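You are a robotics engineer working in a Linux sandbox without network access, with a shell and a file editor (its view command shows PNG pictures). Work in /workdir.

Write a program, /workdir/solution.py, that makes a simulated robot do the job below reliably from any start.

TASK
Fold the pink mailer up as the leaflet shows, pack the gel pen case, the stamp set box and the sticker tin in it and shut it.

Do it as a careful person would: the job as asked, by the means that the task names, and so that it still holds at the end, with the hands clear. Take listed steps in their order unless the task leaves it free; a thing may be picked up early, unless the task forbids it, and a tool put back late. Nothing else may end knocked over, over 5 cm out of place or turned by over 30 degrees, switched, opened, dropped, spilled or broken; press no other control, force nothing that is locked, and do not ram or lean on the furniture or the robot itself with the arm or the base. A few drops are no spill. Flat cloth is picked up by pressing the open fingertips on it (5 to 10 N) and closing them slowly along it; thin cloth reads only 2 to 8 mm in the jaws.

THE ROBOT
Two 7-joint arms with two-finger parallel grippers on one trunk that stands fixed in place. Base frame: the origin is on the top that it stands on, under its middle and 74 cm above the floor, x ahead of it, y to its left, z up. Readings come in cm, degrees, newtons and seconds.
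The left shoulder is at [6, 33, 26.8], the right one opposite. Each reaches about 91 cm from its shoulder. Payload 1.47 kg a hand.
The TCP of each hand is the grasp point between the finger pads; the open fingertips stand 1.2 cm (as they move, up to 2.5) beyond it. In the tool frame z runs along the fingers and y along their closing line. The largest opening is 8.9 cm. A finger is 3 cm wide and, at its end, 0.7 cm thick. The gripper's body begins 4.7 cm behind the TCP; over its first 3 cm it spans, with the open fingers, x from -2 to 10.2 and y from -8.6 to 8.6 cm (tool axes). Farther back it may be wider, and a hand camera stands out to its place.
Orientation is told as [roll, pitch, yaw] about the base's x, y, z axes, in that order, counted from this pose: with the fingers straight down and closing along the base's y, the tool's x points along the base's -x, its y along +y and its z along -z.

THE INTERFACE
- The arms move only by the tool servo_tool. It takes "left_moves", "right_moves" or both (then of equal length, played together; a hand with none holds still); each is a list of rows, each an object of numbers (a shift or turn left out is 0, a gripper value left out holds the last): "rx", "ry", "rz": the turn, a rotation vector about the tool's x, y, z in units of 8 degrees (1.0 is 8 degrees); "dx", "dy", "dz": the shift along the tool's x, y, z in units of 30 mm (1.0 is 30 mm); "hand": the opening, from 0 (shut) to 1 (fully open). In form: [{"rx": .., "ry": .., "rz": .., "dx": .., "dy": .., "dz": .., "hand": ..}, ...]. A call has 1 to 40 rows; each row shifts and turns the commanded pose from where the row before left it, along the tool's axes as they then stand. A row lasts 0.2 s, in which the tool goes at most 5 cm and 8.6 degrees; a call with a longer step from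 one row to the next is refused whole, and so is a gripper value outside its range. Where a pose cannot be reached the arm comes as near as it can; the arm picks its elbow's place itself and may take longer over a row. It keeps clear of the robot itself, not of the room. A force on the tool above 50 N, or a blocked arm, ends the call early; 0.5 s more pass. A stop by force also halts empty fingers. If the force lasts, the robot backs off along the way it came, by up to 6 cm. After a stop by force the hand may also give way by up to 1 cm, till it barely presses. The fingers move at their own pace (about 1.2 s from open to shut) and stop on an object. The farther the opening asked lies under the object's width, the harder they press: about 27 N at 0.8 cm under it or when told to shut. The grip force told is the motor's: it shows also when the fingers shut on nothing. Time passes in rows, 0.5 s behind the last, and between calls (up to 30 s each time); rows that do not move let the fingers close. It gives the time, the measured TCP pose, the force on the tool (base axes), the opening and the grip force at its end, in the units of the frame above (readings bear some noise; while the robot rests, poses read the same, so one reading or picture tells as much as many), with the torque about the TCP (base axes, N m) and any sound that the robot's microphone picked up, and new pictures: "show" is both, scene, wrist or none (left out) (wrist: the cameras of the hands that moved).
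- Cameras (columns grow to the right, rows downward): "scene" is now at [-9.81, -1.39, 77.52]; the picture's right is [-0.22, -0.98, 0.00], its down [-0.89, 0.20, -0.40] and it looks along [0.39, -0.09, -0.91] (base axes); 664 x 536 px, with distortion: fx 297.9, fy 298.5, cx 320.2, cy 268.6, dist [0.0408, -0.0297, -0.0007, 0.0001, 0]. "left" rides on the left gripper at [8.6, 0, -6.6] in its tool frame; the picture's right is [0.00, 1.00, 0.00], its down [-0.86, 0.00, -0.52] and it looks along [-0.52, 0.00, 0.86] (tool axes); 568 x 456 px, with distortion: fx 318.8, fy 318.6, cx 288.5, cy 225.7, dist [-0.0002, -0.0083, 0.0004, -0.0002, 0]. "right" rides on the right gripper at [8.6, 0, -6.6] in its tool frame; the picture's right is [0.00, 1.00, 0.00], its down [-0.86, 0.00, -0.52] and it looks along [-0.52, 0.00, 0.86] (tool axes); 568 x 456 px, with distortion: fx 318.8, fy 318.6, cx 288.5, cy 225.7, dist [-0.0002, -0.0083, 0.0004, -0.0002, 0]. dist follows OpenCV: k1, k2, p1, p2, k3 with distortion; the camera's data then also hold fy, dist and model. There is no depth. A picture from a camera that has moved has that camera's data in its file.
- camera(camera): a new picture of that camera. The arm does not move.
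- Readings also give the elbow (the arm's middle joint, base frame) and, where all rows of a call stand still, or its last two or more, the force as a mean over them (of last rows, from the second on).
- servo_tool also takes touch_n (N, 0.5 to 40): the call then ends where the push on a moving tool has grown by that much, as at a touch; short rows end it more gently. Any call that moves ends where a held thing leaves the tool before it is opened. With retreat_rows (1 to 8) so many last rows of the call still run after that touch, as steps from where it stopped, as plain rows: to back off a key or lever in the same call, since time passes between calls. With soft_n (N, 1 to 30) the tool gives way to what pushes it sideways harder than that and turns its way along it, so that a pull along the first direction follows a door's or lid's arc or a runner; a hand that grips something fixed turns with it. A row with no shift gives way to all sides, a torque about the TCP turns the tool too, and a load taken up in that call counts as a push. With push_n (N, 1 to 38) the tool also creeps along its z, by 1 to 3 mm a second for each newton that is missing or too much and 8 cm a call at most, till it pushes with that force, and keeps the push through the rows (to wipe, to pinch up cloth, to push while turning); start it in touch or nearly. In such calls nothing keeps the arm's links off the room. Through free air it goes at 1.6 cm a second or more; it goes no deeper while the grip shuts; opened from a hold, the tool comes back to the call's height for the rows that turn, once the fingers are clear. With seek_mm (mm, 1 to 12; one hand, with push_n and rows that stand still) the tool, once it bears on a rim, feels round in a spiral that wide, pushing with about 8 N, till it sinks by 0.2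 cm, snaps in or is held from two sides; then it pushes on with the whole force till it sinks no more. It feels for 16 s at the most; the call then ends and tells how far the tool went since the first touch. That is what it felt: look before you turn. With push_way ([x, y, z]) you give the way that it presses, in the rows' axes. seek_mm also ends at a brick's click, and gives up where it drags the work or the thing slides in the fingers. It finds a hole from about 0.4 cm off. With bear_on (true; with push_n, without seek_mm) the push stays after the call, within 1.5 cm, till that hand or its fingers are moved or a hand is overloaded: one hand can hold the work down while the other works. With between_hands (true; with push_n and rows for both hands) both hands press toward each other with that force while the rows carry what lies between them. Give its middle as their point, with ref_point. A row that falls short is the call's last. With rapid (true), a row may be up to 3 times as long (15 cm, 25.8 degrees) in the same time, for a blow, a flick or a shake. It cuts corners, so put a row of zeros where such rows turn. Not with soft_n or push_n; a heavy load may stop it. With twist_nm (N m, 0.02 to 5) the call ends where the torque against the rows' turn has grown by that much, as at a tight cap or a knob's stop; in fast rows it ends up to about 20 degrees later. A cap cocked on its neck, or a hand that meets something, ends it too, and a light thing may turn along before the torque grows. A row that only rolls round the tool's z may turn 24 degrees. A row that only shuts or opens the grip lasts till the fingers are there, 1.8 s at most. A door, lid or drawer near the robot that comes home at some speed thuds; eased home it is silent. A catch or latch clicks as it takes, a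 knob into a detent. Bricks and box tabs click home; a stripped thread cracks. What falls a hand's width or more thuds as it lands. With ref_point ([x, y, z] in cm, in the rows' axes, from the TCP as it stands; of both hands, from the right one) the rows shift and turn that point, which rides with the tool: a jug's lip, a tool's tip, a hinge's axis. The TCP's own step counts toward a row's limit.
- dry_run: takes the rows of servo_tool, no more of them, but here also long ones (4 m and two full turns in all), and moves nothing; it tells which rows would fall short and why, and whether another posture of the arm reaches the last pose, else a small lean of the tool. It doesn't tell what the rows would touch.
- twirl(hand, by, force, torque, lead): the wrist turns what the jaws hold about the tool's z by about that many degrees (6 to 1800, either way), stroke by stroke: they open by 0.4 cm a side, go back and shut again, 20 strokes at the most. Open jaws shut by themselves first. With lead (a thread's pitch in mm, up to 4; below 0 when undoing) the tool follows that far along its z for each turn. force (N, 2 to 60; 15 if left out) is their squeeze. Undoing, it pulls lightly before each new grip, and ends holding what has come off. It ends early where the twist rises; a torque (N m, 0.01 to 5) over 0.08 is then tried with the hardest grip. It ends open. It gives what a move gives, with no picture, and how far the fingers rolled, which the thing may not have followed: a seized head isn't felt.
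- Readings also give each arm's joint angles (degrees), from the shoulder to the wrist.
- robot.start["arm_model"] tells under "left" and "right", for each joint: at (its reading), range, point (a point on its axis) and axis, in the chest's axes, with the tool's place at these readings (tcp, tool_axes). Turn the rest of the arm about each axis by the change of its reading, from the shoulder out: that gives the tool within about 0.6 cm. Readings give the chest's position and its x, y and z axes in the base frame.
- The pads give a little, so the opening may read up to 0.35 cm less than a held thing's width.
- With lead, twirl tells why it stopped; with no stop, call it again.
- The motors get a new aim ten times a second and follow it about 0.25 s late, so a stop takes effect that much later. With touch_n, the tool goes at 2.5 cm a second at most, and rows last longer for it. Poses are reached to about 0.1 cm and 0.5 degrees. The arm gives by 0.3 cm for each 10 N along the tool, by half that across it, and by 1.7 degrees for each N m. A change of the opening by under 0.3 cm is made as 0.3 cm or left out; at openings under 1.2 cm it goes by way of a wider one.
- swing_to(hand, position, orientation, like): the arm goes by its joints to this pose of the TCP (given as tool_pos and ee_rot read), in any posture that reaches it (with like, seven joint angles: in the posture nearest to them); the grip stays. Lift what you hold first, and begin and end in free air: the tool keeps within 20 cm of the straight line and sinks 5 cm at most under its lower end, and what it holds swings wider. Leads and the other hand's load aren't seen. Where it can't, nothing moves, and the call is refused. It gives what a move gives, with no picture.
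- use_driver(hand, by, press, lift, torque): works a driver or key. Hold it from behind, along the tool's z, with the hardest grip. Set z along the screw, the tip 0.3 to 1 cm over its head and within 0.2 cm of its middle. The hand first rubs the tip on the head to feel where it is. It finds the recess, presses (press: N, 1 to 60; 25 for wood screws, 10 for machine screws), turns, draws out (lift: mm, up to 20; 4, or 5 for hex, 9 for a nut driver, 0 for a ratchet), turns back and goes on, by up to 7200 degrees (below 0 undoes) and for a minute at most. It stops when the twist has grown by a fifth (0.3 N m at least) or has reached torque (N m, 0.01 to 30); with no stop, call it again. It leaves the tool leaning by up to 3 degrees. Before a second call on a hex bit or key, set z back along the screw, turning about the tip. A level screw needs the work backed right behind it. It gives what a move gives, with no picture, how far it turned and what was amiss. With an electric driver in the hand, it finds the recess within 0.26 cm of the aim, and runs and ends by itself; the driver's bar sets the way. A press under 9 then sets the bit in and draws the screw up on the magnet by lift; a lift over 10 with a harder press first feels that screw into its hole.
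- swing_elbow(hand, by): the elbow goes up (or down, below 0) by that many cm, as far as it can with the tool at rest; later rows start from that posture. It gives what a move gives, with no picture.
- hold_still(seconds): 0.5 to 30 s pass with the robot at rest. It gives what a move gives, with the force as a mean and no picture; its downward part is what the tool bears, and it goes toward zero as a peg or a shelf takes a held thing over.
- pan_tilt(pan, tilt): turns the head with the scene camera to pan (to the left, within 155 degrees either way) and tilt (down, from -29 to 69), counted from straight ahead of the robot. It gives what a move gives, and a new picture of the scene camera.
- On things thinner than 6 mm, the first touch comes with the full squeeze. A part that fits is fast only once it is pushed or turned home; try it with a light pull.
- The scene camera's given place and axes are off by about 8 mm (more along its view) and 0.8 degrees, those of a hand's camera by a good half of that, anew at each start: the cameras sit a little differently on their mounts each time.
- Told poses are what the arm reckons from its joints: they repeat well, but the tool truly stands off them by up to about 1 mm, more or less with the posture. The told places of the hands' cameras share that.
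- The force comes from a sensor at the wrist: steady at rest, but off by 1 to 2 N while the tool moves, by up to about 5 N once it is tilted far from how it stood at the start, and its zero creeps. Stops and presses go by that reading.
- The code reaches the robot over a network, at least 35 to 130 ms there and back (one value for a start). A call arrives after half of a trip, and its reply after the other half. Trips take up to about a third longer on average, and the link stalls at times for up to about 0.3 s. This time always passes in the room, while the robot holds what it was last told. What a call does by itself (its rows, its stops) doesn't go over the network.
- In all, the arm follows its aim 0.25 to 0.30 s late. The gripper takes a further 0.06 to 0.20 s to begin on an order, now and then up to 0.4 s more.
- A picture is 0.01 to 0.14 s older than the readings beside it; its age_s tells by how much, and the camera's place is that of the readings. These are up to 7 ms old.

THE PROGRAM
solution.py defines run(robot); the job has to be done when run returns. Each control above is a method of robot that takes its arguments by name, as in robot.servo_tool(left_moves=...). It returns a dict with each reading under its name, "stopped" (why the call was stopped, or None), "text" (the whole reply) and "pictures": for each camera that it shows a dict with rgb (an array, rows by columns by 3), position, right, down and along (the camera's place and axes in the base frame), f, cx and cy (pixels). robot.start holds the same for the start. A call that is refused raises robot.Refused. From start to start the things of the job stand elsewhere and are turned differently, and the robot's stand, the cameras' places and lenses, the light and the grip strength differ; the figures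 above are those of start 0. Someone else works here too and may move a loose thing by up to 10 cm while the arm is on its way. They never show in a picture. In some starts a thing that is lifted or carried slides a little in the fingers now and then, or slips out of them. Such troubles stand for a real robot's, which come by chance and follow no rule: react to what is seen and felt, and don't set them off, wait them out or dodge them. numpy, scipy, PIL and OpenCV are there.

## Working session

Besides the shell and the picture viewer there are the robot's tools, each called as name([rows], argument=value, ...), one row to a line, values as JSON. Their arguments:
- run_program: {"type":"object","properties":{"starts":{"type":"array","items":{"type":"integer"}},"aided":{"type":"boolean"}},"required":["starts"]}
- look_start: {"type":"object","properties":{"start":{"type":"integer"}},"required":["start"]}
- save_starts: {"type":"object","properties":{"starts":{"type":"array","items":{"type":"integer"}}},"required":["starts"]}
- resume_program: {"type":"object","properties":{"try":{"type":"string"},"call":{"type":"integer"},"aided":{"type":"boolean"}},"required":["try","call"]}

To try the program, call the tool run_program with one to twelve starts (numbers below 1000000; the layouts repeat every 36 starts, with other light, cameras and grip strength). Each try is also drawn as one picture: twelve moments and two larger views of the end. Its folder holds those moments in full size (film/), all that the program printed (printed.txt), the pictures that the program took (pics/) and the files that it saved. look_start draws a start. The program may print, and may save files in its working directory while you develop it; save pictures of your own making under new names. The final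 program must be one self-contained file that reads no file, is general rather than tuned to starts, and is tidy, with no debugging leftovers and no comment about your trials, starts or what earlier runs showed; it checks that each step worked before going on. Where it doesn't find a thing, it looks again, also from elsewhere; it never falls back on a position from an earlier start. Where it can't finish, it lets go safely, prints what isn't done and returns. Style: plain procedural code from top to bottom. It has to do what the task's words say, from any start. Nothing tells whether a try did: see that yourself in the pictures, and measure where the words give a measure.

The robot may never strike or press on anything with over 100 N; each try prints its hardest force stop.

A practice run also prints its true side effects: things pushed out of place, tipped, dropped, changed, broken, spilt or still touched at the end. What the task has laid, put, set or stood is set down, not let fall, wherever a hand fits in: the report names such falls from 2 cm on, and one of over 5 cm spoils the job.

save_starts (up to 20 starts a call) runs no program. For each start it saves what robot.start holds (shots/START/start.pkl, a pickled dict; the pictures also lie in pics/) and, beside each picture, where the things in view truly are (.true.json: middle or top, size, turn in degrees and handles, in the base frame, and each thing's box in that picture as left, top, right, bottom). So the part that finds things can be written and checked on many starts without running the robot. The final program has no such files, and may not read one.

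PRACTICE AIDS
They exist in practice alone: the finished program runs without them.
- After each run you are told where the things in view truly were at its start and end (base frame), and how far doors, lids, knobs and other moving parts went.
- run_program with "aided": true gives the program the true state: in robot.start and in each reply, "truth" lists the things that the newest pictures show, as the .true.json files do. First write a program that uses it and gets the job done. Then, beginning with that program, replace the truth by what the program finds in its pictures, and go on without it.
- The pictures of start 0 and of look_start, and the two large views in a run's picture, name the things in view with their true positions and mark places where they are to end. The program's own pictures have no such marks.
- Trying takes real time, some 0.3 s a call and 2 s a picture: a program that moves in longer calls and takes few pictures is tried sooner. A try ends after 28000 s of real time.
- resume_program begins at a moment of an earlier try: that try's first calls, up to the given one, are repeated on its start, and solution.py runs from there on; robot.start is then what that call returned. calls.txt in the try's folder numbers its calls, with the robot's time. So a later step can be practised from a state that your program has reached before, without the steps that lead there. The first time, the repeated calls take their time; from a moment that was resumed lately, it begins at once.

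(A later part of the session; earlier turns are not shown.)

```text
Not done: folding the mailer, packing it, shutting it; the front wall could not be raised.

start 290478: the program ran to its end; ended at 767 s after 417 calls; force stops 0; side effects: none; picture: runs/121_start290478/film.png
truly, at the start (base frame, cm): pink mailer middle [35.4, -51.0, 0.2], turned 59.0 degrees; gel pen case middle [18.0, -21.5, 1.4], turned -175.0 degrees; pink mailer inside top [35.1, -50.8, 0.3], turned 59.0 degrees; stamp set box middle [17.2, -13.0, 1.5], turned -175.0 degrees; sticker tin middle [16.5, -4.6, 1.4], turned -175.0 degrees; pink mailer front wall middle [43.2, -55.6, 0.2], turned to 0.0 degrees (shut 90.0, open 0.0); pink mailer right outer wall middle [42.1, -39.8, 0.2], turned to -0.0 degrees (shut 90.0, open 0.0); pink mailer right front ear middle [49.2, -45.4, 0.2], turned to -0.0 degrees (shut 90.0, open 0.0); pink mailer back wall middle [27.6, -46.3, 0.2], turned to -0.0 degrees (shut 90.0, open 0.0); pink mailer right wall top middle [43.9, -36.7, 0.2], turned to -0.0 degrees (shut 90.0, open 0.0); burnisher middle [41.5, 19.0, 1.2], turned 94.0 degrees; pink mailer right back ear middle [33.8, -36.2, 0.2], turned to 0.0 degrees (shut 90.0, open 0.0); pink mailer left front ear middle [37.1, -65.7, 0.2], turned to -0.0 degrees (shut 90.0, open 0.0); pink mailer left outer wall middle [28.8, -62.1, 0.2], turned to -0.0 degrees (shut 90.0, open 0.0); pink mailer right inner wall middle [45.8, -33.6, 0.2], turned to 0.0 degrees (shut 90.0, open 0.0); pink mailer left wall top middle [26.9, -65.2, 0.2], turned to 0.0 degrees (shut 90.0, open 0.0)
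truly, at the end (base frame, cm): pink mailer middle [40.7, -40.7, 0.2], turned 99.0 degrees; stamp set box middle [41.3, -40.6, 2.8], turned -81.0 degrees; sticker tin middle [41.0, -40.5, 4.4], turned 98.0 degrees; pink mailer right wall top middle [39.2, -31.5, 6.9], turned to 83.9 degrees (shut 90.0, open 0.0); pink mailer right lid wing middle [39.2, -32.5, 4.3], turned to 93.0 degrees (shut 90.0, open 0.0); pink mailer lid middle [40.5, -40.7, 6.7], turned to 91.5 degrees (shut 90.0, open 0.0); pink mailer right inner wall middle [39.3, -31.9, 3.6], turned to 95.5 degrees (shut 90.0, open 0.0); pink mailer right outer wall middle [39.2, -31.2, 3.5], turned to 89.6 degrees (shut 90.0, open 0.0); pink mailer left wall top middle [42.2, -49.9, 6.9], turned to 82.4 degrees (shut 90.0, open 0.0); pink mailer tuck flap middle [46.1, -39.8, 3.6], turned to 88.1 degrees (shut 90.0, open 0.0); pink mailer back wall middle [35.0, -41.6, 3.5], turned to 89.6 degrees (shut 90.0, open 0.0); pink mailer front wall middle [46.4, -39.8, 3.5], turned to 90.4 degrees (shut 90.0, open 0.0); pink mailer left outer wall middle [42.3, -50.2, 3.5], turned to 89.6 degrees (shut 90.0, open 0.0); pink mailer left lid wing middle [41.8, -48.7, 4.3], turned to 99.3 degrees (shut 90.0, open 0.0); pink mailer left inner wall middle [42.1, -49.5, 3.6], turned to 96.9 degrees (shut 90.0, open 0.0); pink mailer left front ear middle [45.3, -49.3, 3.4], turned to 89.5 degrees (shut 90.0, open 0.0)
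truly, parts that move: pink mailer front wall turns from 90 (shut) to 0 (open) degrees: 0 at the start, -36.9 to 92.4 on the way, 90.4 at the end; pink mailer right outer wall turns from 90 (shut) to 0 (open) degrees: -0 at the start, -22.7 to 90.4 on the way, 89.6 at the end; pink mailer right front ear turns from 90 (shut) to 0 (open) degrees: -0 at the start, -1.3 to 162.2 on the way, 89.5 at the end; pink mailer back wall turns from 90 (shut) to 0 (open) degrees: -0 at the start, -0 to 132.1 on the way, 89.6 at the end; pink mailer right wall top turns from 90 (shut) to 0 (open) degrees: -0 at the start, -0 to 83.9 on the way, 83.9 at the end; pink mailer right back ear turns from 90 (shut) to 0 (open) degrees: 0 at the start, 0 to 166.3 on the way, 89.5 at the end; pink mailer left front ear turns from 90 (shut) to 0 (open) degrees: -0 at the start, -0 to 163.8 on the way, 89.5 at the end; pink mailer left outer wall turns from 90 (shut) to 0 (open) degrees: -0 at the start, -4.6 to 90 on the way, 89.6 at the end
Done: the mailer is folded, packed and shut.

start 186035: the program ran to its end; ended at 608 s after 336 calls; force stops 0; side effects: none; picture: runs/121_start186035/film.png
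truly, at the start (base frame, cm): pink mailer middle [23.2, -31.0, 0.2], turned 122.0 degrees; gel pen case middle [27.1, 6.7, 1.4], turned -155.0 degrees; pink mailer inside top [22.9, -31.2, 0.3], turned 122.0 degrees; stamp set box middle [23.6, 14.4, 1.5], turned -155.0 degrees; sticker tin middle [20.0, 22.1, 1.4], turned -155.0 degrees; pink mailer left inner wall middle [34.0, -48.1, 0.2], turned to 0.0 degrees (shut 90.0, open 0.0); pink mailer left wall top middle [32.1, -45.1, 0.2], turned to 0.0 degrees (shut 90.0, open 0.0); pink mailer left front ear middle [37.1, -36.2, 0.2], turned to -0.0 degrees (shut 90.0, open 0.0); pink mailer left outer wall middle [30.1, -41.9, 0.2], turned to -0.0 degrees (shut 90.0, open 0.0); pink mailer front wall middle [30.9, -26.1, 0.2], turned to 0.0 degrees (shut 90.0, open 0.0); pink mailer back wall middle [15.5, -35.9, 0.2], turned to -0.0 degrees (shut 90.0, open 0.0); pink mailer right front ear middle [24.5, -16.2, 0.2], turned to -0.0 degrees (shut 90.0, open 0.0); order board middle [23.6, 14.4, 0.3], turned -155.0 degrees
truly, at the end (base frame, cm): pink mailer middle [40.0, -25.4, 0.2], turned 85.0 degrees; pink mailer inside top [39.6, -25.4, 0.3], turned 85.0 degrees; stamp set box middle [40.7, -25.8, 2.8], turned -96.0 degrees; sticker tin middle [40.1, -25.4, 4.4], turned -96.0 degrees; pink mailer right wall top middle [40.8, -16.2, 6.9], turned to 85.1 degrees (shut 90.0, open 0.0); pink mailer right lid wing middle [40.5, -17.1, 4.3], turned to 93.1 degrees (shut 90.0, open 0.0); pink mailer right inner wall middle [40.8, -16.6, 3.6], turned to 94.3 degrees (shut 90.0, open 0.0); pink mailer right outer wall middle [40.9, -15.9, 3.5], turned to 89.6 degrees (shut 90.0, open 0.0); pink mailer lid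 middle [39.8, -25.4, 6.8], turned to 91.4 degrees (shut 90.0, open 0.0); pink mailer tuck flap middle [45.3, -25.9, 3.7], turned to 88.2 degrees (shut 90.0, open 0.0); pink mailer front wall middle [45.7, -26.0, 3.5], turned to 90.4 degrees (shut 90.0, open 0.0); pink mailer back wall middle [34.2, -24.9, 3.5], turned to 89.5 degrees (shut 90.0, open 0.0); pink mailer left wall top middle [39.1, -34.7, 6.9], turned to 86.0 degrees (shut 90.0, open 0.0); pink mailer left outer wall middle [39.1, -35.0, 3.5], turned to 89.6 degrees (shut 90.0, open 0.0); pink mailer left lid wing middle [39.0, -33.5, 4.3], turned to 97.6 degrees (shut 90.0, open 0.0); pink mailer left inner wall middle [39.2, -34.3, 3.6], turned to 93.4 degrees (shut 90.0, open 0.0)
truly, parts that move: pink mailer left inner wall turns from 90 (shut) to 0 (open) degrees: 0 at the start, 0 to 109.3 on the way, 93.4 at the end; pink mailer left wall top turns from 90 (shut) to 0 (open) degrees: 0 at the start, 0 to 87.3 on the way, 86 at the end; pink mailer left front ear turns from 90 (shut) to 0 (open) degrees: -0 at the start, -0 to 166.5 on the way, 89.5 at the end; pink mailer left outer wall turns from 90 (shut) to 0 (open) degrees: -0 at the start, -2 to 90 on the way, 89.6 at the end; pink mailer front wall turns from 90 (shut) to 0 (open) degrees: 0 at the start, -43.2 to 90.9 on the way, 90.4 at the end; pink mailer back wall turns from 90 (shut) to 0 (open) degrees: -0 at the start, -0.1 to 137 on the way, 89.5 at the end; pink mailer right front ear turns from 90 (shut) to 0 (open) degrees: -0 at the start, -0 to 166.1 on the way, 89.5 at the end; pink mailer right outer wall turns from 90 (shut) to 0 (open) degrees: -0 at the start, -1.3 to 90.4 on the way, 89.6 at the end
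Done: the mailer is folded, packed and shut.

start 528031: the program ran to its end; ended at 629 s after 351 calls; force stops 0; side effects: none; picture: runs/121_start528031/film.png
truly, at the start (base frame, cm): pink mailer middle [43.7, -56.6, 0.2], turned 87.0 degrees; gel pen case middle [34.6, -27.1, 1.4], turned -117.0 degrees; pink mailer inside top [43.3, -56.6, 0.3], turned 87.0 degrees; stamp set box middle [27.0, -23.3, 1.5], turned -117.0 degrees; sticker tin middle [19.5, -19.4, 1.4], turned -117.0 degrees; pink mailer back wall middle [34.5, -56.2, 0.2], turned to -0.0 degrees (shut 90.0, open 0.0); pink mailer right back ear middle [35.2, -44.4, 0.2], turned to 0.0 degrees (shut 90.0, open 0.0); pink mailer right outer wall middle [44.2, -43.7, 0.2], turned to -0.0 degrees (shut 90.0, open 0.0); pink mailer lid middle [25.6, -55.8, 0.2], turned to -0.0 degrees (shut 90.0, open 0.0); pink mailer right lid wing middle [26.1, -44.8, 0.2], turned to 0.0 degrees (shut 90.0, open 0.0); pink mailer right wall top middle [44.4, -40.0, 0.2], turned to 0.0 degrees (shut 90.0, open 0.0); pink mailer front wall middle [52.7, -57.0, 0.2], turned to 0.0 degrees (shut 90.0, open 0.0); pink mailer left back ear middle [34.2, -68.0, 0.2], turned to 0.0 degrees (shut 90.0, open 0.0); pink mailer right front ear middle [53.2, -45.2, 0.2], turned to -0.0 degrees (shut 90.0, open 0.0); pink mailer right inner wall middle [44.6, -36.4, 0.2], turned to 0.0 degrees (shut 90.0, open 0.0); pink mailer left outer wall middle [43.1, -69.5, 0.2], turned to -0.0 degrees (shut 90.0, open 0.0)
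truly, at the end (base frame, cm): pink mailer middle [53.4, -28.4, 0.2], turned 91.0 degrees; pink mailer inside top [53.0, -28.4, 0.3], turned 91.0 degrees; stamp set box middle [54.0, -28.4, 2.8], turned -89.0 degrees; sticker tin middle [53.4, -28.4, 4.4], turned 91.0 degrees; pink mailer right wall top middle [53.2, -19.2, 6.9], turned to 88.5 degrees (shut 90.0, open 0.0); pink mailer right lid wing middle [53.0, -20.2, 4.3], turned to 95.1 degrees (shut 90.0, open 0.0); pink mailer right outer wall middle [53.2, -18.8, 3.5], turned to 89.6 degrees (shut 90.0, open 0.0); pink mailer right inner wall middle [53.2, -19.5, 3.6], turned to 90.9 degrees (shut 90.0, open 0.0); pink mailer lid middle [53.2, -28.4, 6.8], turned to 91.4 degrees (shut 90.0, open 0.0); pink mailer tuck flap middle [58.8, -28.3, 3.7], turned to 88.2 degrees (shut 90.0, open 0.0); pink mailer back wall middle [47.6, -28.5, 3.5], turned to 89.6 degrees (shut 90.0, open 0.0); pink mailer front wall middle [59.1, -28.3, 3.5], turned to 90.5 degrees (shut 90.0, open 0.0); pink mailer left wall top middle [53.5, -37.7, 6.9], turned to 82.6 degrees (shut 90.0, open 0.0); pink mailer left outer wall middle [53.5, -38.0, 3.5], turned to 89.6 degrees (shut 90.0, open 0.0); pink mailer left lid wing middle [53.3, -36.5, 4.3], turned to 98.4 degrees (shut 90.0, open 0.0); pink mailer left inner wall middle [53.5, -37.3, 3.6], turned to 96.7 degrees (shut 90.0, open 0.0)
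truly, parts that move: pink mailer back wall turns from 90 (shut) to 0 (open) degrees: -0 at the start, -0 to 137 on the way, 89.6 at the end; pink mailer right back ear turns from 90 (shut) to 0 (open) degrees: 0 at the start, 0 to 160.5 on the way, 89.5 at the end; pink mailer right outer wall turns from 90 (shut) to 0 (open) degrees: -0 at the start, -1.5 to 90.5 on the way, 89.6 at the end; pink mailer lid turns from 90 (shut) to 0 (open) degrees: -0 at the start, -38.3 to 91.5 on the way, 91.4 at the end; pink mailer right lid wing turns from 90 (shut) to 0 (open) degrees: 0 at the start, 0 to 164.5 on the way, 95.1 at the end; pink mailer right wall top turns from 90 (shut) to 0 (open) degrees: 0 at the start, 0 to 90.9 on the way, 88.5 at the end; pink mailer front wall turns from 90 (shut) to 0 (open) degrees: 0 at the start, -42.5 to 91.1 on the way, 90.5 at the end; pink mailer left back ear turns from 90 (shut) to 0 (open) degrees: 0 at the start, -0.3 to 158.5 on the way, 89.5 at the end
Done: the mailer is folded, packed and shut.

start 32919: the program ran to its end; ended at 570 s after 310 calls; force stops 0; side effects: none; picture: runs/121_start32919/film.png
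truly, at the start (base frame, cm): pink mailer middle [23.7, -18.7, 0.2], turned 76.0 degrees; gel pen case middle [29.1, 40.9, 1.4], turned 3.0 degrees; pink mailer inside top [23.3, -18.6, 0.3], turned 76.0 degrees; stamp set box middle [29.5, 32.4, 1.5], turned 3.0 degrees; sticker tin middle [30.0, 23.9, 1.4], turned 3.0 degrees; pink mailer right front ear middle [35.2, -9.4, 0.2], turned to -0.0 degrees (shut 90.0, open 0.0); pink mailer front wall middle [32.5, -20.9, 0.2], turned to 0.0 degrees (shut 90.0, open 0.0); pink mailer right outer wall middle [26.8, -6.1, 0.2], turned to -0.0 degrees (shut 90.0, open 0.0); pink mailer right wall top middle [27.7, -2.5, 0.2], turned to 0.0 degrees (shut 90.0, open 0.0); pink mailer right inner wall middle [28.5, 1.0, 0.2], turned to 0.0 degrees (shut 90.0, open 0.0); order board middle [29.5, 32.4, 0.3], turned 3.0 degrees; pink mailer right back ear middle [17.8, -5.1, 0.2], turned to 0.0 degrees (shut 90.0, open 0.0); pink mailer left front ear middle [29.5, -32.3, 0.2], turned to -0.0 degrees (shut 90.0, open 0.0); pink mailer back wall middle [14.8, -16.5, 0.2], turned to -0.0 degrees (shut 90.0, open 0.0); pink mailer left outer wall middle [20.6, -31.3, 0.2], turned to -0.0 degrees (shut 90.0, open 0.0); burnisher middle [36.5, 64.0, 1.2], turned 94.0 degrees
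truly, at the end (base frame, cm): pink mailer middle [38.6, -21.3, 0.2], turned 90.0 degrees; gel pen case middle [39.8, -21.2, 1.1], turned -90.0 degrees; pink mailer inside top [38.2, -21.2, 0.3], turned 90.0 degrees; stamp set box middle [39.1, -21.5, 2.8], turned -90.0 degrees; sticker tin middle [38.7, -21.8, 4.4], turned 90.0 degrees; pink mailer right wall top middle [38.7, -12.0, 6.9], turned to 88.1 degrees (shut 90.0, open 0.0); pink mailer right lid wing middle [38.5, -13.1, 4.2], turned to 97.0 degrees (shut 90.0, open 0.0); pink mailer right inner wall middle [38.7, -12.4, 3.6], turned to 91.3 degrees (shut 90.0, open 0.0); pink mailer right outer wall middle [38.7, -11.6, 3.5], turned to 89.6 degrees (shut 90.0, open 0.0); pink mailer lid middle [38.5, -21.3, 6.7], turned to 91.5 degrees (shut 90.0, open 0.0); pink mailer tuck flap middle [44.1, -21.3, 3.6], turned to 88.1 degrees (shut 90.0, open 0.0); pink mailer back wall middle [32.9, -21.2, 3.5], turned to 90.0 degrees (shut 90.0, open 0.0); pink mailer front wall middle [44.4, -21.3, 3.5], turned to 90.4 degrees (shut 90.0, open 0.0); pink mailer left wall top middle [38.6, -30.5, 6.9], turned to 87.5 degrees (shut 90.0, open 0.0); pink mailer left outer wall middle [38.6, -30.9, 3.5], turned to 89.6 degrees (shut 90.0, open 0.0); pink mailer left lid wing middle [38.4, -29.4, 4.2], turned to 96.6 degrees (shut 90.0, open 0.0)
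truly, parts that move: pink mailer right front ear turns from 90 (shut) to 0 (open) degrees: -0 at the start, -0 to 164.3 on the way, 89.5 at the end; pink mailer front wall turns from 90 (shut) to 0 (open) degrees: 0 at the start, -43.6 to 91.1 on the way, 90.4 at the end; pink mailer right outer wall turns from 90 (shut) to 0 (open) degrees: -0 at the start, -0.8 to 90.4 on the way, 89.6 at the end; pink mailer right wall top turns from 90 (shut) to 0 (open) degrees: 0 at the start, 0 to 90.2 on the way, 88.1 at the end; pink mailer right inner wall turns from 90 (shut) to 0 (open) degrees: 0 at the start, 0 to 107.6 on the way, 91.3 at the end; pink mailer right back ear turns from 90 (shut) to 0 (open) degrees: 0 at the start, 0 to 158.9 on the way, 89.5 at the end; pink mailer left front ear turns from 90 (shut) to 0 (open) degrees: -0 at the start, -0 to 164.6 on the way, 89.5 at the end; pink mailer back wall turns from 90 (shut) to 0 (open) degrees: -0 at the start, -0 to 137.1 on the way, 90 at the end
Done: the mailer is folded, packed and shut.

start 928380: the program ran to its end; ended at 557 s after 308 calls; force stops 0; side effects: none; picture: runs/121_start928380/film.png
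truly, at the start (base frame, cm): pink mailer middle [25.8, -23.4, 0.2], turned 56.0 degrees; gel pen case middle [28.9, 13.4, 1.4], turned -175.0 degrees; pink mailer inside top [25.4, -23.2, 0.3], turned 56.0 degrees; stamp set box middle [28.1, 21.8, 1.5], turned -175.0 degrees; sticker tin middle [27.3, 30.3, 1.4], turned -175.0 degrees; pink mailer right outer wall middle [32.9, -12.6, 0.2], turned to -0.0 degrees (shut 90.0, open 0.0); pink mailer right wall top middle [35.0, -9.5, 0.2], turned to 0.0 degrees (shut 90.0, open 0.0); pink mailer right front ear middle [39.8, -18.5, 0.2], turned to -0.0 degrees (shut 90.0, open 0.0); pink mailer right inner wall middle [37.0, -6.5, 0.2], turned to 0.0 degrees (shut 90.0, open 0.0); pink mailer right back ear middle [24.8, -8.6, 0.2], turned to 0.0 degrees (shut 90.0, open 0.0); order board middle [28.1, 21.8, 0.3], turned -175.0 degrees; pink mailer front wall middle [33.3, -28.4, 0.2], turned to 0.0 degrees (shut 90.0, open 0.0); pink mailer back wall middle [18.2, -18.3, 0.2], turned to -0.0 degrees (shut 90.0, open 0.0); pink mailer right lid wing middle [16.8, -4.3, 0.2], turned to 0.0 degrees (shut 90.0, open 0.0); pink mailer left front ear middle [26.7, -38.2, 0.2], turned to -0.0 degrees (shut 90.0, open 0.0); pink mailer lid middle [10.7, -13.4, 0.2], turned to -0.0 degrees (shut 90.0, open 0.0)
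truly, at the end (base frame, cm): pink mailer middle [38.6, -21.0, 0.2], turned 88.0 degrees; gel pen case middle [39.7, -21.2, 1.1], turned -92.0 degrees; pink mailer inside top [38.2, -21.0, 0.3], turned 88.0 degrees; stamp set box middle [39.1, -21.2, 2.8], turned -92.0 degrees; sticker tin middle [38.6, -21.2, 4.4], turned -92.0 degrees; pink mailer right wall top middle [38.9, -11.7, 6.9], turned to 87.1 degrees (shut 90.0, open 0.0); pink mailer right lid wing middle [38.6, -12.7, 4.3], turned to 94.1 degrees (shut 90.0, open 0.0); pink mailer right inner wall middle [38.9, -12.1, 3.6], turned to 92.3 degrees (shut 90.0, open 0.0); pink mailer right outer wall middle [38.9, -11.4, 3.5], turned to 89.6 degrees (shut 90.0, open 0.0); pink mailer lid middle [38.3, -21.0, 6.8], turned to 91.3 degrees (shut 90.0, open 0.0); pink mailer tuck flap middle [43.9, -21.2, 3.7], turned to 88.2 degrees (shut 90.0, open 0.0); pink mailer front wall middle [44.3, -21.2, 3.5], turned to 90.6 degrees (shut 90.0, open 0.0); pink mailer left wall top middle [38.2, -30.2, 6.9], turned to 88.3 degrees (shut 90.0, open 0.0); pink mailer back wall middle [32.8, -20.8, 3.5], turned to 89.4 degrees (shut 90.0, open 0.0); pink mailer left outer wall middle [38.2, -30.6, 3.5], turned to 89.6 degrees (shut 90.0, open 0.0); pink mailer left lid wing middle [38.0, -29.0, 4.3], turned to 98.7 degrees (shut 90.0, open 0.0)
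truly, parts that move: pink mailer right outer wall turns from 90 (shut) to 0 (open) degrees: -0 at the start, -0.7 to 90.4 on the way, 89.6 at the end; pink mailer right wall top turns from 90 (shut) to 0 (open) degrees: 0 at the start, 0 to 88.9 on the way, 87.1 at the end; pink mailer right front ear turns from 90 (shut) to 0 (open) degrees: -0 at the start, -0 to 167.6 on the way, 89.5 at the end; pink mailer right inner wall turns from 90 (shut) to 0 (open) degrees: 0 at the start, 0 to 108.2 on the way, 92.3 at the end; pink mailer right back ear turns from 90 (shut) to 0 (open) degrees: 0 at the start, 0 to 157.3 on the way, 89.5 at the end; pink mailer front wall turns from 90 (shut) to 0 (open) degrees: 0 at the start, -43.1 to 91.1 on the way, 90.6 at the end; pink mailer back wall turns from 90 (shut) to 0 (open) degrees: -0 at the start, -0 to 136.8 on the way, 89.4 at the end; pink mailer right lid wing turns from 90 (shut) to 0 (open) degrees: 0 at the start, 0 to 162.7 on the way, 94.1 at the end
Done: the mailer is folded, packed and shut.

start 566708: the program ran to its end; ended at 568 s after 306 calls; force stops 0; side effects: none; picture: runs/121_start566708/film.png
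truly, at the start (base frame, cm): pink mailer middle [39.6, -24.5, 0.2], turned 89.0 degrees; gel pen case middle [22.2, -2.8, 1.4], turned -179.0 degrees; pink mailer inside top [39.2, -24.5, 0.3], turned 89.0 degrees; stamp set box middle [22.0, 5.7, 1.5], turned -179.0 degrees; sticker tin middle [21.8, 14.2, 1.4], turned -179.0 degrees; pink mailer left front ear middle [48.3, -36.6, 0.2], turned to -0.0 degrees (shut 90.0, open 0.0); pink mailer left wall top middle [39.2, -41.2, 0.2], turned to 0.0 degrees (shut 90.0, open 0.0); pink mailer left outer wall middle [39.3, -37.5, 0.2], turned to -0.0 degrees (shut 90.0, open 0.0); pink mailer left inner wall middle [39.1, -44.8, 0.2], turned to 0.0 degrees (shut 90.0, open 0.0); pink mailer right inner wall middle [40.1, -4.3, 0.2], turned to 0.0 degrees (shut 90.0, open 0.0); pink mailer left back ear middle [30.3, -36.1, 0.2], turned to 0.0 degrees (shut 90.0, open 0.0); pink mailer front wall middle [48.6, -24.8, 0.2], turned to -0.0 degrees (shut 90.0, open 0.0); pink mailer right wall top middle [40.0, -7.9, 0.2], turned to 0.0 degrees (shut 90.0, open 0.0); pink mailer right outer wall middle [39.9, -11.6, 0.2], turned to -0.0 degrees (shut 90.0, open 0.0); pink mailer right front ear middle [48.8, -13.0, 0.2], turned to -0.0 degrees (shut 90.0, open 0.0); pink mailer back wall middle [30.5, -24.3, 0.2], turned to -0.0 degrees (shut 90.0, open 0.0)
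truly, at the end (base frame, cm): pink mailer middle [42.5, -25.1, 0.2], turned 89.0 degrees; gel pen case middle [43.6, -25.2, 1.1], turned -91.0 degrees; pink mailer inside top [42.1, -25.1, 0.3], turned 89.0 degrees; stamp set box middle [43.1, -25.3, 2.8], turned -91.0 degrees; sticker tin middle [42.5, -25.4, 4.4], turned -91.0 degrees; pink mailer right wall top middle [42.6, -15.8, 6.9], turned to 86.3 degrees (shut 90.0, open 0.0); pink mailer right lid wing middle [42.3, -16.8, 4.3], turned to 94.9 degrees (shut 90.0, open 0.0); pink mailer lid middle [42.3, -25.1, 6.8], turned to 91.4 degrees (shut 90.0, open 0.0); pink mailer right inner wall middle [42.6, -16.2, 3.6], turned to 93.1 degrees (shut 90.0, open 0.0); pink mailer right outer wall middle [42.6, -15.5, 3.5], turned to 89.6 degrees (shut 90.0, open 0.0); pink mailer left wall top middle [42.4, -34.4, 6.9], turned to 82.0 degrees (shut 90.0, open 0.0); pink mailer tuck flap middle [47.9, -25.1, 3.7], turned to 88.2 degrees (shut 90.0, open 0.0); pink mailer back wall middle [36.7, -25.0, 3.5], turned to 89.5 degrees (shut 90.0, open 0.0); pink mailer front wall middle [48.2, -25.1, 3.5], turned to 90.5 degrees (shut 90.0, open 0.0); pink mailer left outer wall middle [42.4, -34.7, 3.5], turned to 89.6 degrees (shut 90.0, open 0.0); pink mailer left lid wing middle [42.1, -33.2, 4.3], turned to 98.4 degrees (shut 90.0, open 0.0)
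truly, parts that move: pink mailer left front ear turns from 90 (shut) to 0 (open) degrees: -0 at the start, -0 to 165.8 on the way, 89.5 at the end; pink mailer left wall top turns from 90 (shut) to 0 (open) degrees: 0 at the start, 0 to 82 on the way, 82 at the end; pink mailer left outer wall turns from 90 (shut) to 0 (open) degrees: -0 at the start, -1.7 to 89.9 on the way, 89.6 at the end; pink mailer left inner wall turns from 90 (shut) to 0 (open) degrees: 0 at the start, 0 to 109.3 on the way, 97.3 at the end; pink mailer right inner wall turns from 90 (shut) to 0 (open) degrees: 0 at the start, 0 to 109.6 on the way, 93.1 at the end; pink mailer left back ear turns from 90 (shut) to 0 (open) degrees: 0 at the start, -0.4 to 157.3 on the way, 89.5 at the end; pink mailer front wall turns from 90 (shut) to 0 (open) degrees: -0 at the start, -42.9 to 91.1 on the way, 90.5 at the end; pink mailer right wall top turns from 90 (shut) to 0 (open) degrees: 0 at the start, 0 to 88.1 on the way, 86.3 at the end
Done: the mailer is folded, packed and shut.

start 802457: the program ran to its end; ended at 619 s after 339 calls; force stops 0; side effects: none; picture: runs/121_start802457/film.png
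truly, at the start (base frame, cm): pink mailer middle [33.8, -47.5, 0.2], turned 55.0 degrees; gel pen case middle [29.9, -7.3, 1.4], turned -154.0 degrees; pink mailer inside top [33.5, -47.3, 0.3], turned 55.0 degrees; stamp set box middle [26.3, 0.3, 1.5], turned -154.0 degrees; sticker tin middle [22.6, 8.0, 1.4], turned -154.0 degrees; pink mailer front wall middle [41.3, -52.7, 0.2], turned to 0.0 degrees (shut 90.0, open 0.0); pink mailer left front ear middle [34.5, -62.3, 0.2], turned to -0.0 degrees (shut 90.0, open 0.0); pink mailer left outer wall middle [26.4, -58.2, 0.2], turned to -0.0 degrees (shut 90.0, open 0.0); pink mailer right front ear middle [47.9, -42.9, 0.2], turned to -0.0 degrees (shut 90.0, open 0.0); pink mailer back wall middle [26.3, -42.3, 0.2], turned to -0.0 degrees (shut 90.0, open 0.0); pink mailer right outer wall middle [41.1, -36.8, 0.2], turned to -0.0 degrees (shut 90.0, open 0.0); pink mailer left wall top middle [24.3, -61.2, 0.2], turned to 0.0 degrees (shut 90.0, open 0.0); pink mailer right wall top middle [43.2, -33.8, 0.2], turned to 0.0 degrees (shut 90.0, open 0.0); pink mailer left inner wall middle [22.3, -64.2, 0.2], turned to 0.0 degrees (shut 90.0, open 0.0); pink mailer right back ear middle [33.1, -32.7, 0.2], turned to 0.0 degrees (shut 90.0, open 0.0); order board middle [26.3, 0.3, 0.3], turned -154.0 degrees
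truly, at the end (base frame, cm): pink mailer middle [40.9, -30.5, 0.2], turned 60.0 degrees; gel pen case middle [42.3, -30.5, 1.1], turned -119.0 degrees; pink mailer inside top [40.6, -30.3, 0.3], turned 60.0 degrees; stamp set box middle [42.0, -30.0, 2.8], turned -118.0 degrees; sticker tin middle [41.8, -29.6, 4.4], turned -119.0 degrees; pink mailer right lid wing middle [40.0, -20.6, 13.0], turned to 97.5 degrees (shut 90.0, open 0.0); pink mailer right wall top middle [45.5, -22.5, 6.9], turned to 87.1 degrees (shut 90.0, open 0.0); pink mailer tuck flap middle [31.1, -24.9, 19.9], turned to -0.0 degrees (shut 90.0, open 0.0); pink mailer lid middle [34.0, -26.5, 12.0], turned to -22.1 degrees (shut 90.0, open 0.0); pink mailer right inner wall middle [45.3, -22.8, 3.6], turned to 92.3 degrees (shut 90.0, open 0.0); pink mailer right outer wall middle [45.7, -22.2, 3.5], turned to 89.6 degrees (shut 90.0, open 0.0); pink mailer right back ear middle [42.7, -20.9, 3.4], turned to 89.6 degrees (shut 90.0, open 0.0); pink mailer left lid wing middle [31.8, -34.9, 13.0], turned to 91.4 degrees (shut 90.0, open 0.0); pink mailer back wall middle [35.9, -27.6, 3.5], turned to 89.4 degrees (shut 90.0, open 0.0); pink mailer front wall middle [45.9, -33.4, 3.5], turned to 90.1 degrees (shut 90.0, open 0.0); pink mailer left wall top middle [36.3, -38.5, 6.9], turned to 88.5 degrees (shut 90.0, open 0.0)
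truly, parts that move: pink mailer front wall turns from 90 (shut) to 0 (open) degrees: 0 at the start, -42.8 to 90.9 on the way, 90.1 at the end; pink mailer left front ear turns from 90 (shut) to 0 (open) degrees: -0 at the start, -0 to 162.6 on the way, 89.5 at the end; pink mailer left outer wall turns from 90 (shut) to 0 (open) degrees: -0 at the start, -2.2 to 90.2 on the way, 89.6 at the end; pink mailer right front ear turns from 90 (shut) to 0 (open) degrees: -0 at the start, -0 to 163.7 on the way, 89.6 at the end; pink mailer back wall turns from 90 (shut) to 0 (open) degrees: -0 at the start, -0 to 137.1 on the way, 89.4 at the end; pink mailer right outer wall turns from 90 (shut) to 0 (open) degrees: -0 at the start, -1.3 to 90.4 on the way, 89.6 at the end; pink mailer left wall top turns from 90 (shut) to 0 (open) degrees: 0 at the start, 0 to 89.2 on the way, 88.5 at the end; pink mailer right wall top turns from 90 (shut) to 0 (open) degrees: 0 at the start, 0 to 89 on the way, 87.1 at the end
Done: the mailer is folded, packed and shut.
```

```bash
cd /workdir; cut -c1-230 runs/121_start802457/log.txt | tail -62; cat /tmp/q49a.txt /tmp/q49b.txt | sort -n
```

```text
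[383s c213]   cross high
[388s c215]   item fit 0.62 off 1.3 true at (-0.1 -0.0 z1.5 y0 t0)
[388s c215]   item fit 0.77 off 2.2 true at (-0.0 0.1 z1.4 y0 t0)
[388s c215]   item fit 0.75 off 1.3 true at (-0.1 0.0 z1.4 y0 t0)
[390s c217]   item fit 0.6 off 0.1 true at (-0.1 0.0 z1.5 y0 t0)
[390s c217]   item not seen 0.2
[390s c217]   item fit 0.74 off 0.1 true at (-0.0 0.1 z1.4 y0 t0)
[390s c217]   free spot 0.0 0.0
[398s c222]   cross high
[407s c225]   put True 3.96 [-1. -0.  2.]
[410s c227]   cross low 0 4.9
[411s c229] look r ok 0.76 moved(0.1 0.2 -0) | true (0.2 -0.0 z0.2 y0 t0)
[411s c229]   item fit 0.77 off 0.1 true at (-0.0 -0.0 z1.1 y-1 t0)
[411s c229]   in box [ 1.2 -0.1 91. ]
[411s c229] == pack_item stamp set box
[411s c229]   with right 0 3.4
[411s c229]   cross low 1 7.3
[416s c231]   item fit 0.75 off 0.1 true at (-0.1 0.0 z1.4 y0 t0)
[416s c231]   item fit 0.74 off 0.1 true at (-0.0 -0.0 z1.5 y0 t0)
[418s c233]   item fit 0.71 off 0.0 true at (-0.1 0.0 z1.4 y0 t0)
[418s c233]   item fit 0.72 off 0.0 true at (-0.0 -0.0 z1.5 y0 t0)
[418s c233]   free spot 0.0 0.0
[425s c238]   cross low 1 5.2
[434s c241]   put True 4.84 [ 0.  0. -1.]
[437s c243]   cross low 0 4.0
[438s c245] look r ok 0.73 moved(0.0 0.0 0) | true (0.2 -0.0 z0.2 y0 t0)
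[438s c245]   item fit 0.82 off 0.1 true at (-0.1 -0.0 z2.8 y1 t0)
[438s c245]   in box [ 0.6  0.2 90. ]
[438s c245] == pack_item sticker tin
[438s c245]   with right 0 3.4
[438s c245]   cross low 0 4.1
[444s c247]   item fit 0.77 off 0.1 true at (-0.1 -0.0 z1.4 y0 t0)
[445s c249]   item fit 0.74 off 0.1 true at (-0.2 -0.0 z1.4 y0 t0)
[445s c249]   free spot 0.0 0.0
[452s c254]   cross low 1 4.8
[461s c257]   put True 4.48 [ 0.  0. -0.]
[463s c259]   cross low 0 3.7
[465s c261] look r ok 0.73 moved(-0.0 -0.0 -0) | true (0.2 0.0 z0.2 y0 t0)
[465s c261]   item fit 0.76 off 0.5 true at (-0.0 -0.1 z4.4 y2 t0)
[465s c261]   in box [ 0.1  0.  88. ]
[465s c261] == shut right
[476s c265] look r ok 0.95 moved(0.3 -0.1 -0) lid=-24 | true (-0.1 0.1 z0.2 y0 t0)
[476s c265] == take_front right
[486s c271] == fold_wing left
[487s c273] look l ok 0.99 moved(0.3 0.1 1) lid=-23 | true (-0.1 -0.0 z0.2 y-1 t0)
[500s c277]   sticks out 1325 0
[514s c287] == fold_wing right
[518s c289] look r ok 0.91 moved(0.3 -0.3 -1) lid=-25 | true (-0.1 0.1 z0.2 y0 t0) lid=-22
[531s c293]   sticks out 1634 400
[534s c296] look r ok 0.86 moved(-1.0 -1.5 -11) lid=-25 | true (-0.1 0.1 z0.2 y0 t0) lid=-22 rw=92
[544s c305] == tuck_flap right
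[549s c306] stopped: stopped in row 14 (right hand): the arm was blocked (forearm on something outside); the commanded pose is now the measured one
[549s c306] TROUBLE caught
[550s c307] stopped: stopped in row 3 (right hand): the arm was blocked (forearm on something outside); the commanded pose is now the measured one
[555s c309] untwist right [ 17. -36. -50. 139.  -2.  65.   2.] [-41. -22.  -2. 113.  24.  95. -13.]
[561s c313] look r ok 0.68 moved(0.3 -0.2 -1) tuck=-38 lid=84 | true (-0.2 0.0 z0.2 y-0 t0) lid=-22 rw=91 tuck=-0
[572s c322] == tuck_flap right
[600s c331] == press_lid right
[615s c337] look r ok 0.70 moved(0.3 -0.0 -0) | true (-0.2 -0.1 z0.2 y-0 t0) lid=-22 rw=91
[615s c337]   sticks out 3756 0
[615s c337]   sticks out 573 0
[618s c338] short: left 2.7 [50.  37.6 -3.9 69.1 23.  68.9 99.7] []
 0 ( 29 -28  35) r  5 p0.5 |( 44 -26   5) u 0 c 0 look 0 st 18 |( 42 -26  -1) u 0 c 0 st 35 lid 15
 1 ( 34 -19  -6) r  0 p4.0 |( 40 -19  -0) u 0 c 0 look 0 st 15 |( 40 -19  -0) u 0 c 0 st 33 lid 13
 2 ( 30 -11  35) r  0 p4.0 |( 40 -17  -1) u 0 c 0 look 0 st 15 |( 40 -17  -1) u 0 c 0 st 32 lid 14
 3 ( 68 -44  16) r480 p4.0 |( 59 -47  -8) u 1 c 8 look615 st 36 |( 36 -33  22) u12 c16 st 34 lid  4
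 4 ( 26 -30   4) r  0 p4.0 |( 41 -20  -2) u 0 c 0 look 0 st 15 |( 37 -26  -2) u 0 c 0 st 29 lid  9
 5 ( 30 -32  23) r  3 p0.5 |( 44 -31   5) u 0 c 0 look 0 st 20 |( 43 -29  -1) u 0 c 0 st 36 lid 16
 6 ( 20   9  40) l  6 p0.5 |( 38  18  -2) u 2 c 2 look 0 st 14 |( 34  24  -2) u 2 c 0 st 27 lid  6
 7 ( 37 -55  14) r  4 p0.5 |( 46 -42   8) u 1 c 0 look 0 st 27 |( 43 -25  -4) u 0 c 0 st 35 lid 15
 8 ( 29 -22 -17) r  0 p4.0 |( 41 -22  -5) u 0 c 0 look 0 st 15 |( 41 -22  -5) u 0 c 0 st 33 lid 13
 9 ( 40 -24   7) r  0 p4.0 |( 42 -21   1) u 0 c 0 look 0 st 17 |( 42 -21   1) u 0 c 0 st 35 lid 15
10 ( 25 -18 -34) r  1 p0.5 |( 40 -20  -4) u 0 c 0 look 0 st 14 |( 38 -20   2) u 0 c 0 st 32 lid 11
11 ( 27 -22 -51) r  1 p0.5 |( 30 -22 -39) u 9 c 3 look 0 st 14 |( 30  26  -9) u 2 c 0 st 12 lid  2
12 ( 26 -23 -34) r  0 p4.0 |( 41 -20  -4) u 0 c 0 look 0 st 15 |( 38 -20  -4) u 0 c 0 st 29 lid 10
13 ( 20 -22  -2) r  0 p4.0 |( 38 -16   4) u 1 c 2 look 0 st 14 |( 33 -28  -2) u 0 c 0 st 25 lid  5
14 ( 38  20  21) l  0 p4.0 |( 41  20   3) u 0 c 0 look 0 st 15 |( 41  20   3) u 0 c 0 st 32 lid 13
15 ( 24 -19 -14) r  0 p4.0 |( 40 -19  -2) u 0 c 0 look 0 st 14 |( 37 -19  -2) u 0 c 0 st 29 lid 10
16 ( 28 -55  -8) r  7 p0.5 |( 45 -43   4) u 1 c 0 look 0 st 26 |( 42 -28 -14) u 0 c 0 st 32 lid 12
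17 ( 34 -48 -35) r 54 p4.0 |( 46 -31   1) u 0 c 0 look 0 st 21 |( 37 -37  13) u 1 c 0 st 34 lid  8
18 ( 31 -28  -1) r  0 p4.0 |( 45 -28  -1) u 0 c 0 look 0 st 19 |( 45 -28  -1) u 0 c 1 st 38 lid 17
19 ( 44 -57  -3) r 66 p4.0 |( 53 -46  15) u 2 c 0 look 6 st 39 |( 51 -30   9) u10 c 0 st 45 lid 23
20 ( 30 -26  22) r  0 p4.0 |( 41 -20  -2) u 0 c 0 look 0 st 15 |( 41 -20  -2) u 0 c 0 st 33 lid 13
21 ( 26 -21 -28) r  0 p4.0 |( 38 -17   2) u 2 c 1 look 0 st 14 |( 33 -24   2) u 0 c 0 st 26 lid  6
22 ( 24 -16  31) r  0 p4.0 |( 40 -17   1) u 0 c 0 look 0 st 15 |( 39 -18   1) u 0 c 0 st 31 lid 12
23 ( 23 -31  32) l 36 p4.0 |( 41 -22  -4) u 2 c 0 look 0 st 40 |( 38 -25   2) u 0 c 0 st 52 lid 11
24 ( 28 -29  31) r  5 p0.5 |( 45 -29   1) u 0 c 0 look 0 st 19 |( 43 -29   1) u 0 c 0 st 36 lid 16
25 ( 31 -20   4) r  0 p4.0 |( 40 -20  -2) u 0 c 0 look 0 st 15 |( 37 -20  -2) u 0 c 0 st 29 lid 10
26 ( 28 -27  39) r  7 p0.5 |( 40 -20  -3) u 0 c 0 look 0 st 14 |( 38 -20  -3) u 0 c 0 st 31 lid 11
27 ( 33 -27  -8) r  0 p4.0 |( 41 -20  -2) u 0 c 0 look 0 st 15 |( 36 -21  -2) u 0 c 0 st 28 lid  8
28 ( 36 -36  37) r  8 p4 |( 45 -32   7) u 0 c 0 look 0 st 23 |( 42 -30  -5) u 2 c 0 st 35 lid 15
29 ( 28 -53 -14) r  8 p0.5 |( 46 -41  -2) u 0 c 0 look 1 st 23 |( 32 -40   4) u 4 c16 st 29 lid  4
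30 ( 21 -49 -35) r 20 p0.5 |( 42 -36  19) u 3 c 0 look 0 st 24 |( 44 -30  -5) u 0 c 1 st 36 lid 12
31 ( 34 -25 -30) r  0 p4.0 |( 42 -22  -6) u 0 c 0 look 0 st 15 |( 42 -22  -6) u 0 c 0 st 33 lid 14
32 ( 40 -24  -1) r  0 p4.0 |( 44 -24  -1) u 0 c 0 look 0 st 18 |( 44 -24  -1) u 0 c 1 st 36 lid 16
33 ( 25 -24 -36) r  0 p4.0 |( 42 -23  -6) u 0 c 0 look 0 st 15 |( 42 -23  -6) u 0 c 0 st 33 lid 13
34 ( 30 -20 -25) r  0 p4.0 |( 40 -18  -1) u 0 c 0 look 0 st 14 |( 38 -18  -1) u 0 c 0 st 31 lid 12
35 ( 25 -30  15) r  1 p0.5 |( 40 -20  -3) u 0 c 0 look 0 st 14 |( 37 -24   3) u 0 c 0 st 30 lid 10
```

View /workdir/runs/121_start802457/film.png

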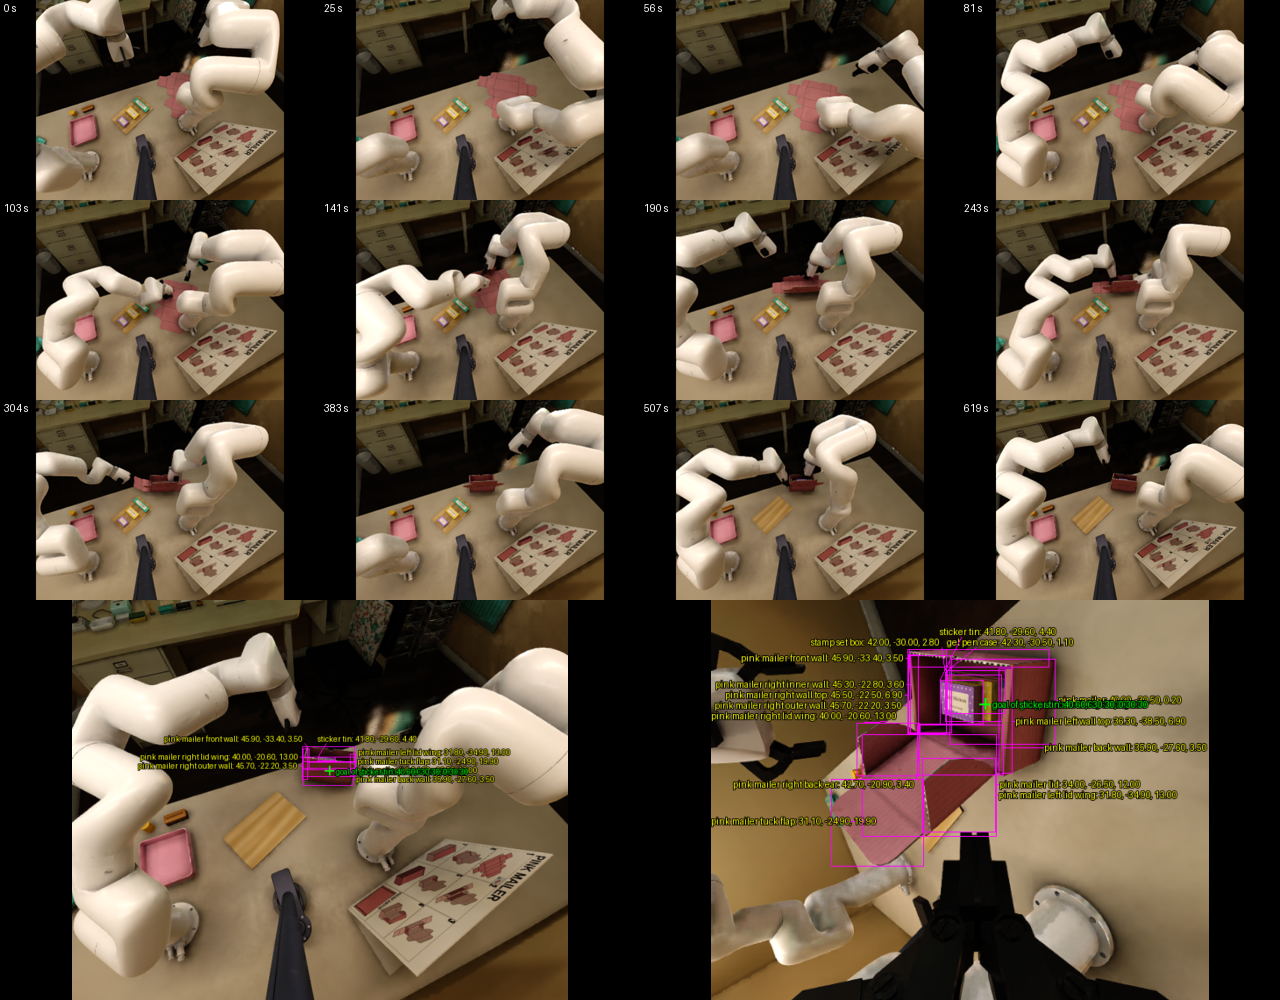

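```bash
cd /workdir; grep -E "plan|lead|stopped|short|untw" runs/121_start802457/log.txt | cut -c1-200; grep -B3 -m1 "== pack_item" runs/121_start802457/log.txt; echo; for d in runs/11[3-9]_* runs/121_*; do [ -f $d/log.txt ] && awk -v d=$d '/== shut/{s=1} s&&/look r|look l/{n++; if(n==4){print d, $0; exit}}' $d/log.txt; done | cut -c6-120 | awk '{print $1,$7,$8,$9,$10,$11}' | column -c 200; grep -n "def fit_mailer" -A48 src/d_sight.py
```

```text
[19s c9] lead right 55 [array([ 34., -48., -35.]), array([ 30., -37., -35.])] (np.float64(1.6), np.float64(0.2))
[35s c16] stopped: stopped in row 4 (right hand): the held thing left the tool; the commanded pose is now the measured one
[40s c19] lead right 15 [array([ 29., -41., -36.]), array([ 28., -35., -36.])] (np.float64(1.5), np.float64(0.2))
[49s c26] stopped: stopped in row 7 (right hand): the held thing left the tool; the commanded pose is now the measured one
[51s c28] stopped: stopped in row 3 (right hand): the held thing left the tool; the commanded pose is now the measured one
[52s c30] lead right 1 [array([ 28., -37., -36.])] (np.float64(1.5), np.float64(0.2))
[66s c33] untwist right [ -2. -83. -32. 155. -19.  98. -67.] [-33. -57. -13. 130.   4. 107. -93.]
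[86s c44] untwist right [-65. -31.  42. 152.  24.  57.  84.] [-30. -29.   5. 115.   3.  97. 100.]
[122s c69] plan tuck 11 [array([ 45., -31.,   0.])] (np.float64(1.5), np.float64(0.6))
[178s c95] untwist left [ 82.  34. -57.  89.  55.  65.  13.] [38. 22.  2. 67. 19. 75. 38.]
[183s c99] plan inner 3 [array([ 41., -28., -17.])] (np.float64(0.5), np.float64(1.7))
[549s c306] stopped: stopped in row 14 (right hand): the arm was blocked (forearm on something outside); the commanded pose is now the measured one
[550s c307] stopped: stopped in row 3 (right hand): the arm was blocked (forearm on something outside); the commanded pose is now the measured one
[555s c309] untwist right [ 17. -36. -50. 139.  -2.  65.   2.] [-41. -22.  -2. 113.  24.  95. -13.]
[618s c338] short: left 2.7 [50.  37.6 -3.9 69.1 23.  68.9 99.7] []
[358s c198] side right width 0.92 clicks 2
[369s c208]   clicks 2
[370s c210] look r ok 0.93 moved(0.1 0.1 1) lid=-25 | true (-0.1 0.1 z0.2 y-0 t0) lid=-22
[373s c212] == pack_item gel pen case

139:def fit_mailer(pictures, B, folds, loose=(), calibrate=False, reaches=(2.0, 1.2, 0.7, 0.4, 0.3)):
140-    """Fits the mailer's pose, its loose creases and perhaps the cameras' mounts to the outline in pictures.
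141-    Gives the pose, the creases' angles, the mounts and the share of the outline that agrees."""
142-    count = 3 + len(loose)
143-    doubt = np.r_[3.0, 3.0, 10.0, [15.0] * len(loose), np.tile(MOUNT_DOUBT, 2 * calibrate)]
144-    values = np.r_[np.zeros(count), [m for hand in HANDS for m in STATE['mount'][hand]] * calibrate]
145-
146-    def model(values):
147-        mounts = dict(zip(HANDS, values[count:].reshape(2, 6))) if calibrate else STATE['mount']
148-        return B @ flat_pose(*values[:3]), dict(folds, **{n: folds.get(n, 0) + v for n, v in zip(loose, values[3:])}), mounts
149-
150-    def misses(values):
151-        now, angles, mounts = model(values)
152-        points = rim_points(now, angles)[:, 0]
153-        return np.concatenate([np.sum((project(p, points[chosen], mounts[p['hand']]) - edges) * normal, 1)
154-                               for p, (chosen, normal, edges, _) in zip(pictures, matches)])
155-
156-    for reach in reaches:
157-        now, angles, mounts = model(values)
158-        matches = [match_edges(p, now, angles, mounts[p['hand']], reach) for p in pictures]
159-        for _ in range(3):
160-            miss = misses(values)
161-            J = np.array([misses(values + 0.01 * e) - miss for e in np.eye(len(values))]).T / 0.01
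162-            weight = 0.4 / (1 + (miss / (4.0 * reach)) ** 2) ** 2
163-            values = values - np.linalg.solve(J.T * weight @ J + np.diag(doubt ** -2), J.T * weight @ miss + values / doubt ** 2)
164-    looked = sum(m[3] for m in matches)
165-    return (*model(values), np.sum(np.abs(misses(values)) < 2.0) / max(looked, 40))
166-
167-
168-def search_mailer(picture, B, folds):
169-    """The pose near B at which the mailer's outline best parts pink from the rest of a picture."""
170-    chosen = outline(picture, B, folds)[0]
171-    if not len(chosen):
172-        return B
173-    points = rim_points(np.eye(4), folds)[chosen]
174-    frames = np.array([B @ flat_pose(x, y, yaw) for x in np.arange(-12, 13, 1.5) for y in np.arange(-12, 13, 1.5) for yaw in range(-42, 43, 7)])
175-    inner, outer = (sample(np.minimum(picture['pink'], 0.3), project(picture, carried(frames, points[:, 0] + k * (points[:, 2] - points[:, 0]))))
176-                    for k in (-5, 5))
177-    return frames[np.argmax(np.mean(inner - outer, 1))]
178-
179-
180-# ---------------------------------------------------------------- the map of the table
181-
182-MAP_CORNER, MAP_SIZE = np.array([-20.0, -110.0]), (120, 220)
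183-BLANK_OUTLINES = [panel[3] for panel in PANELS.values()]
184-
185-
186-def table_tinted(red, blue, light, plain):
187-    """Where the tint is that of most of the plain spots. It washes out towards white, so bright spots are also compared with their like."""bash: column: command not found
```

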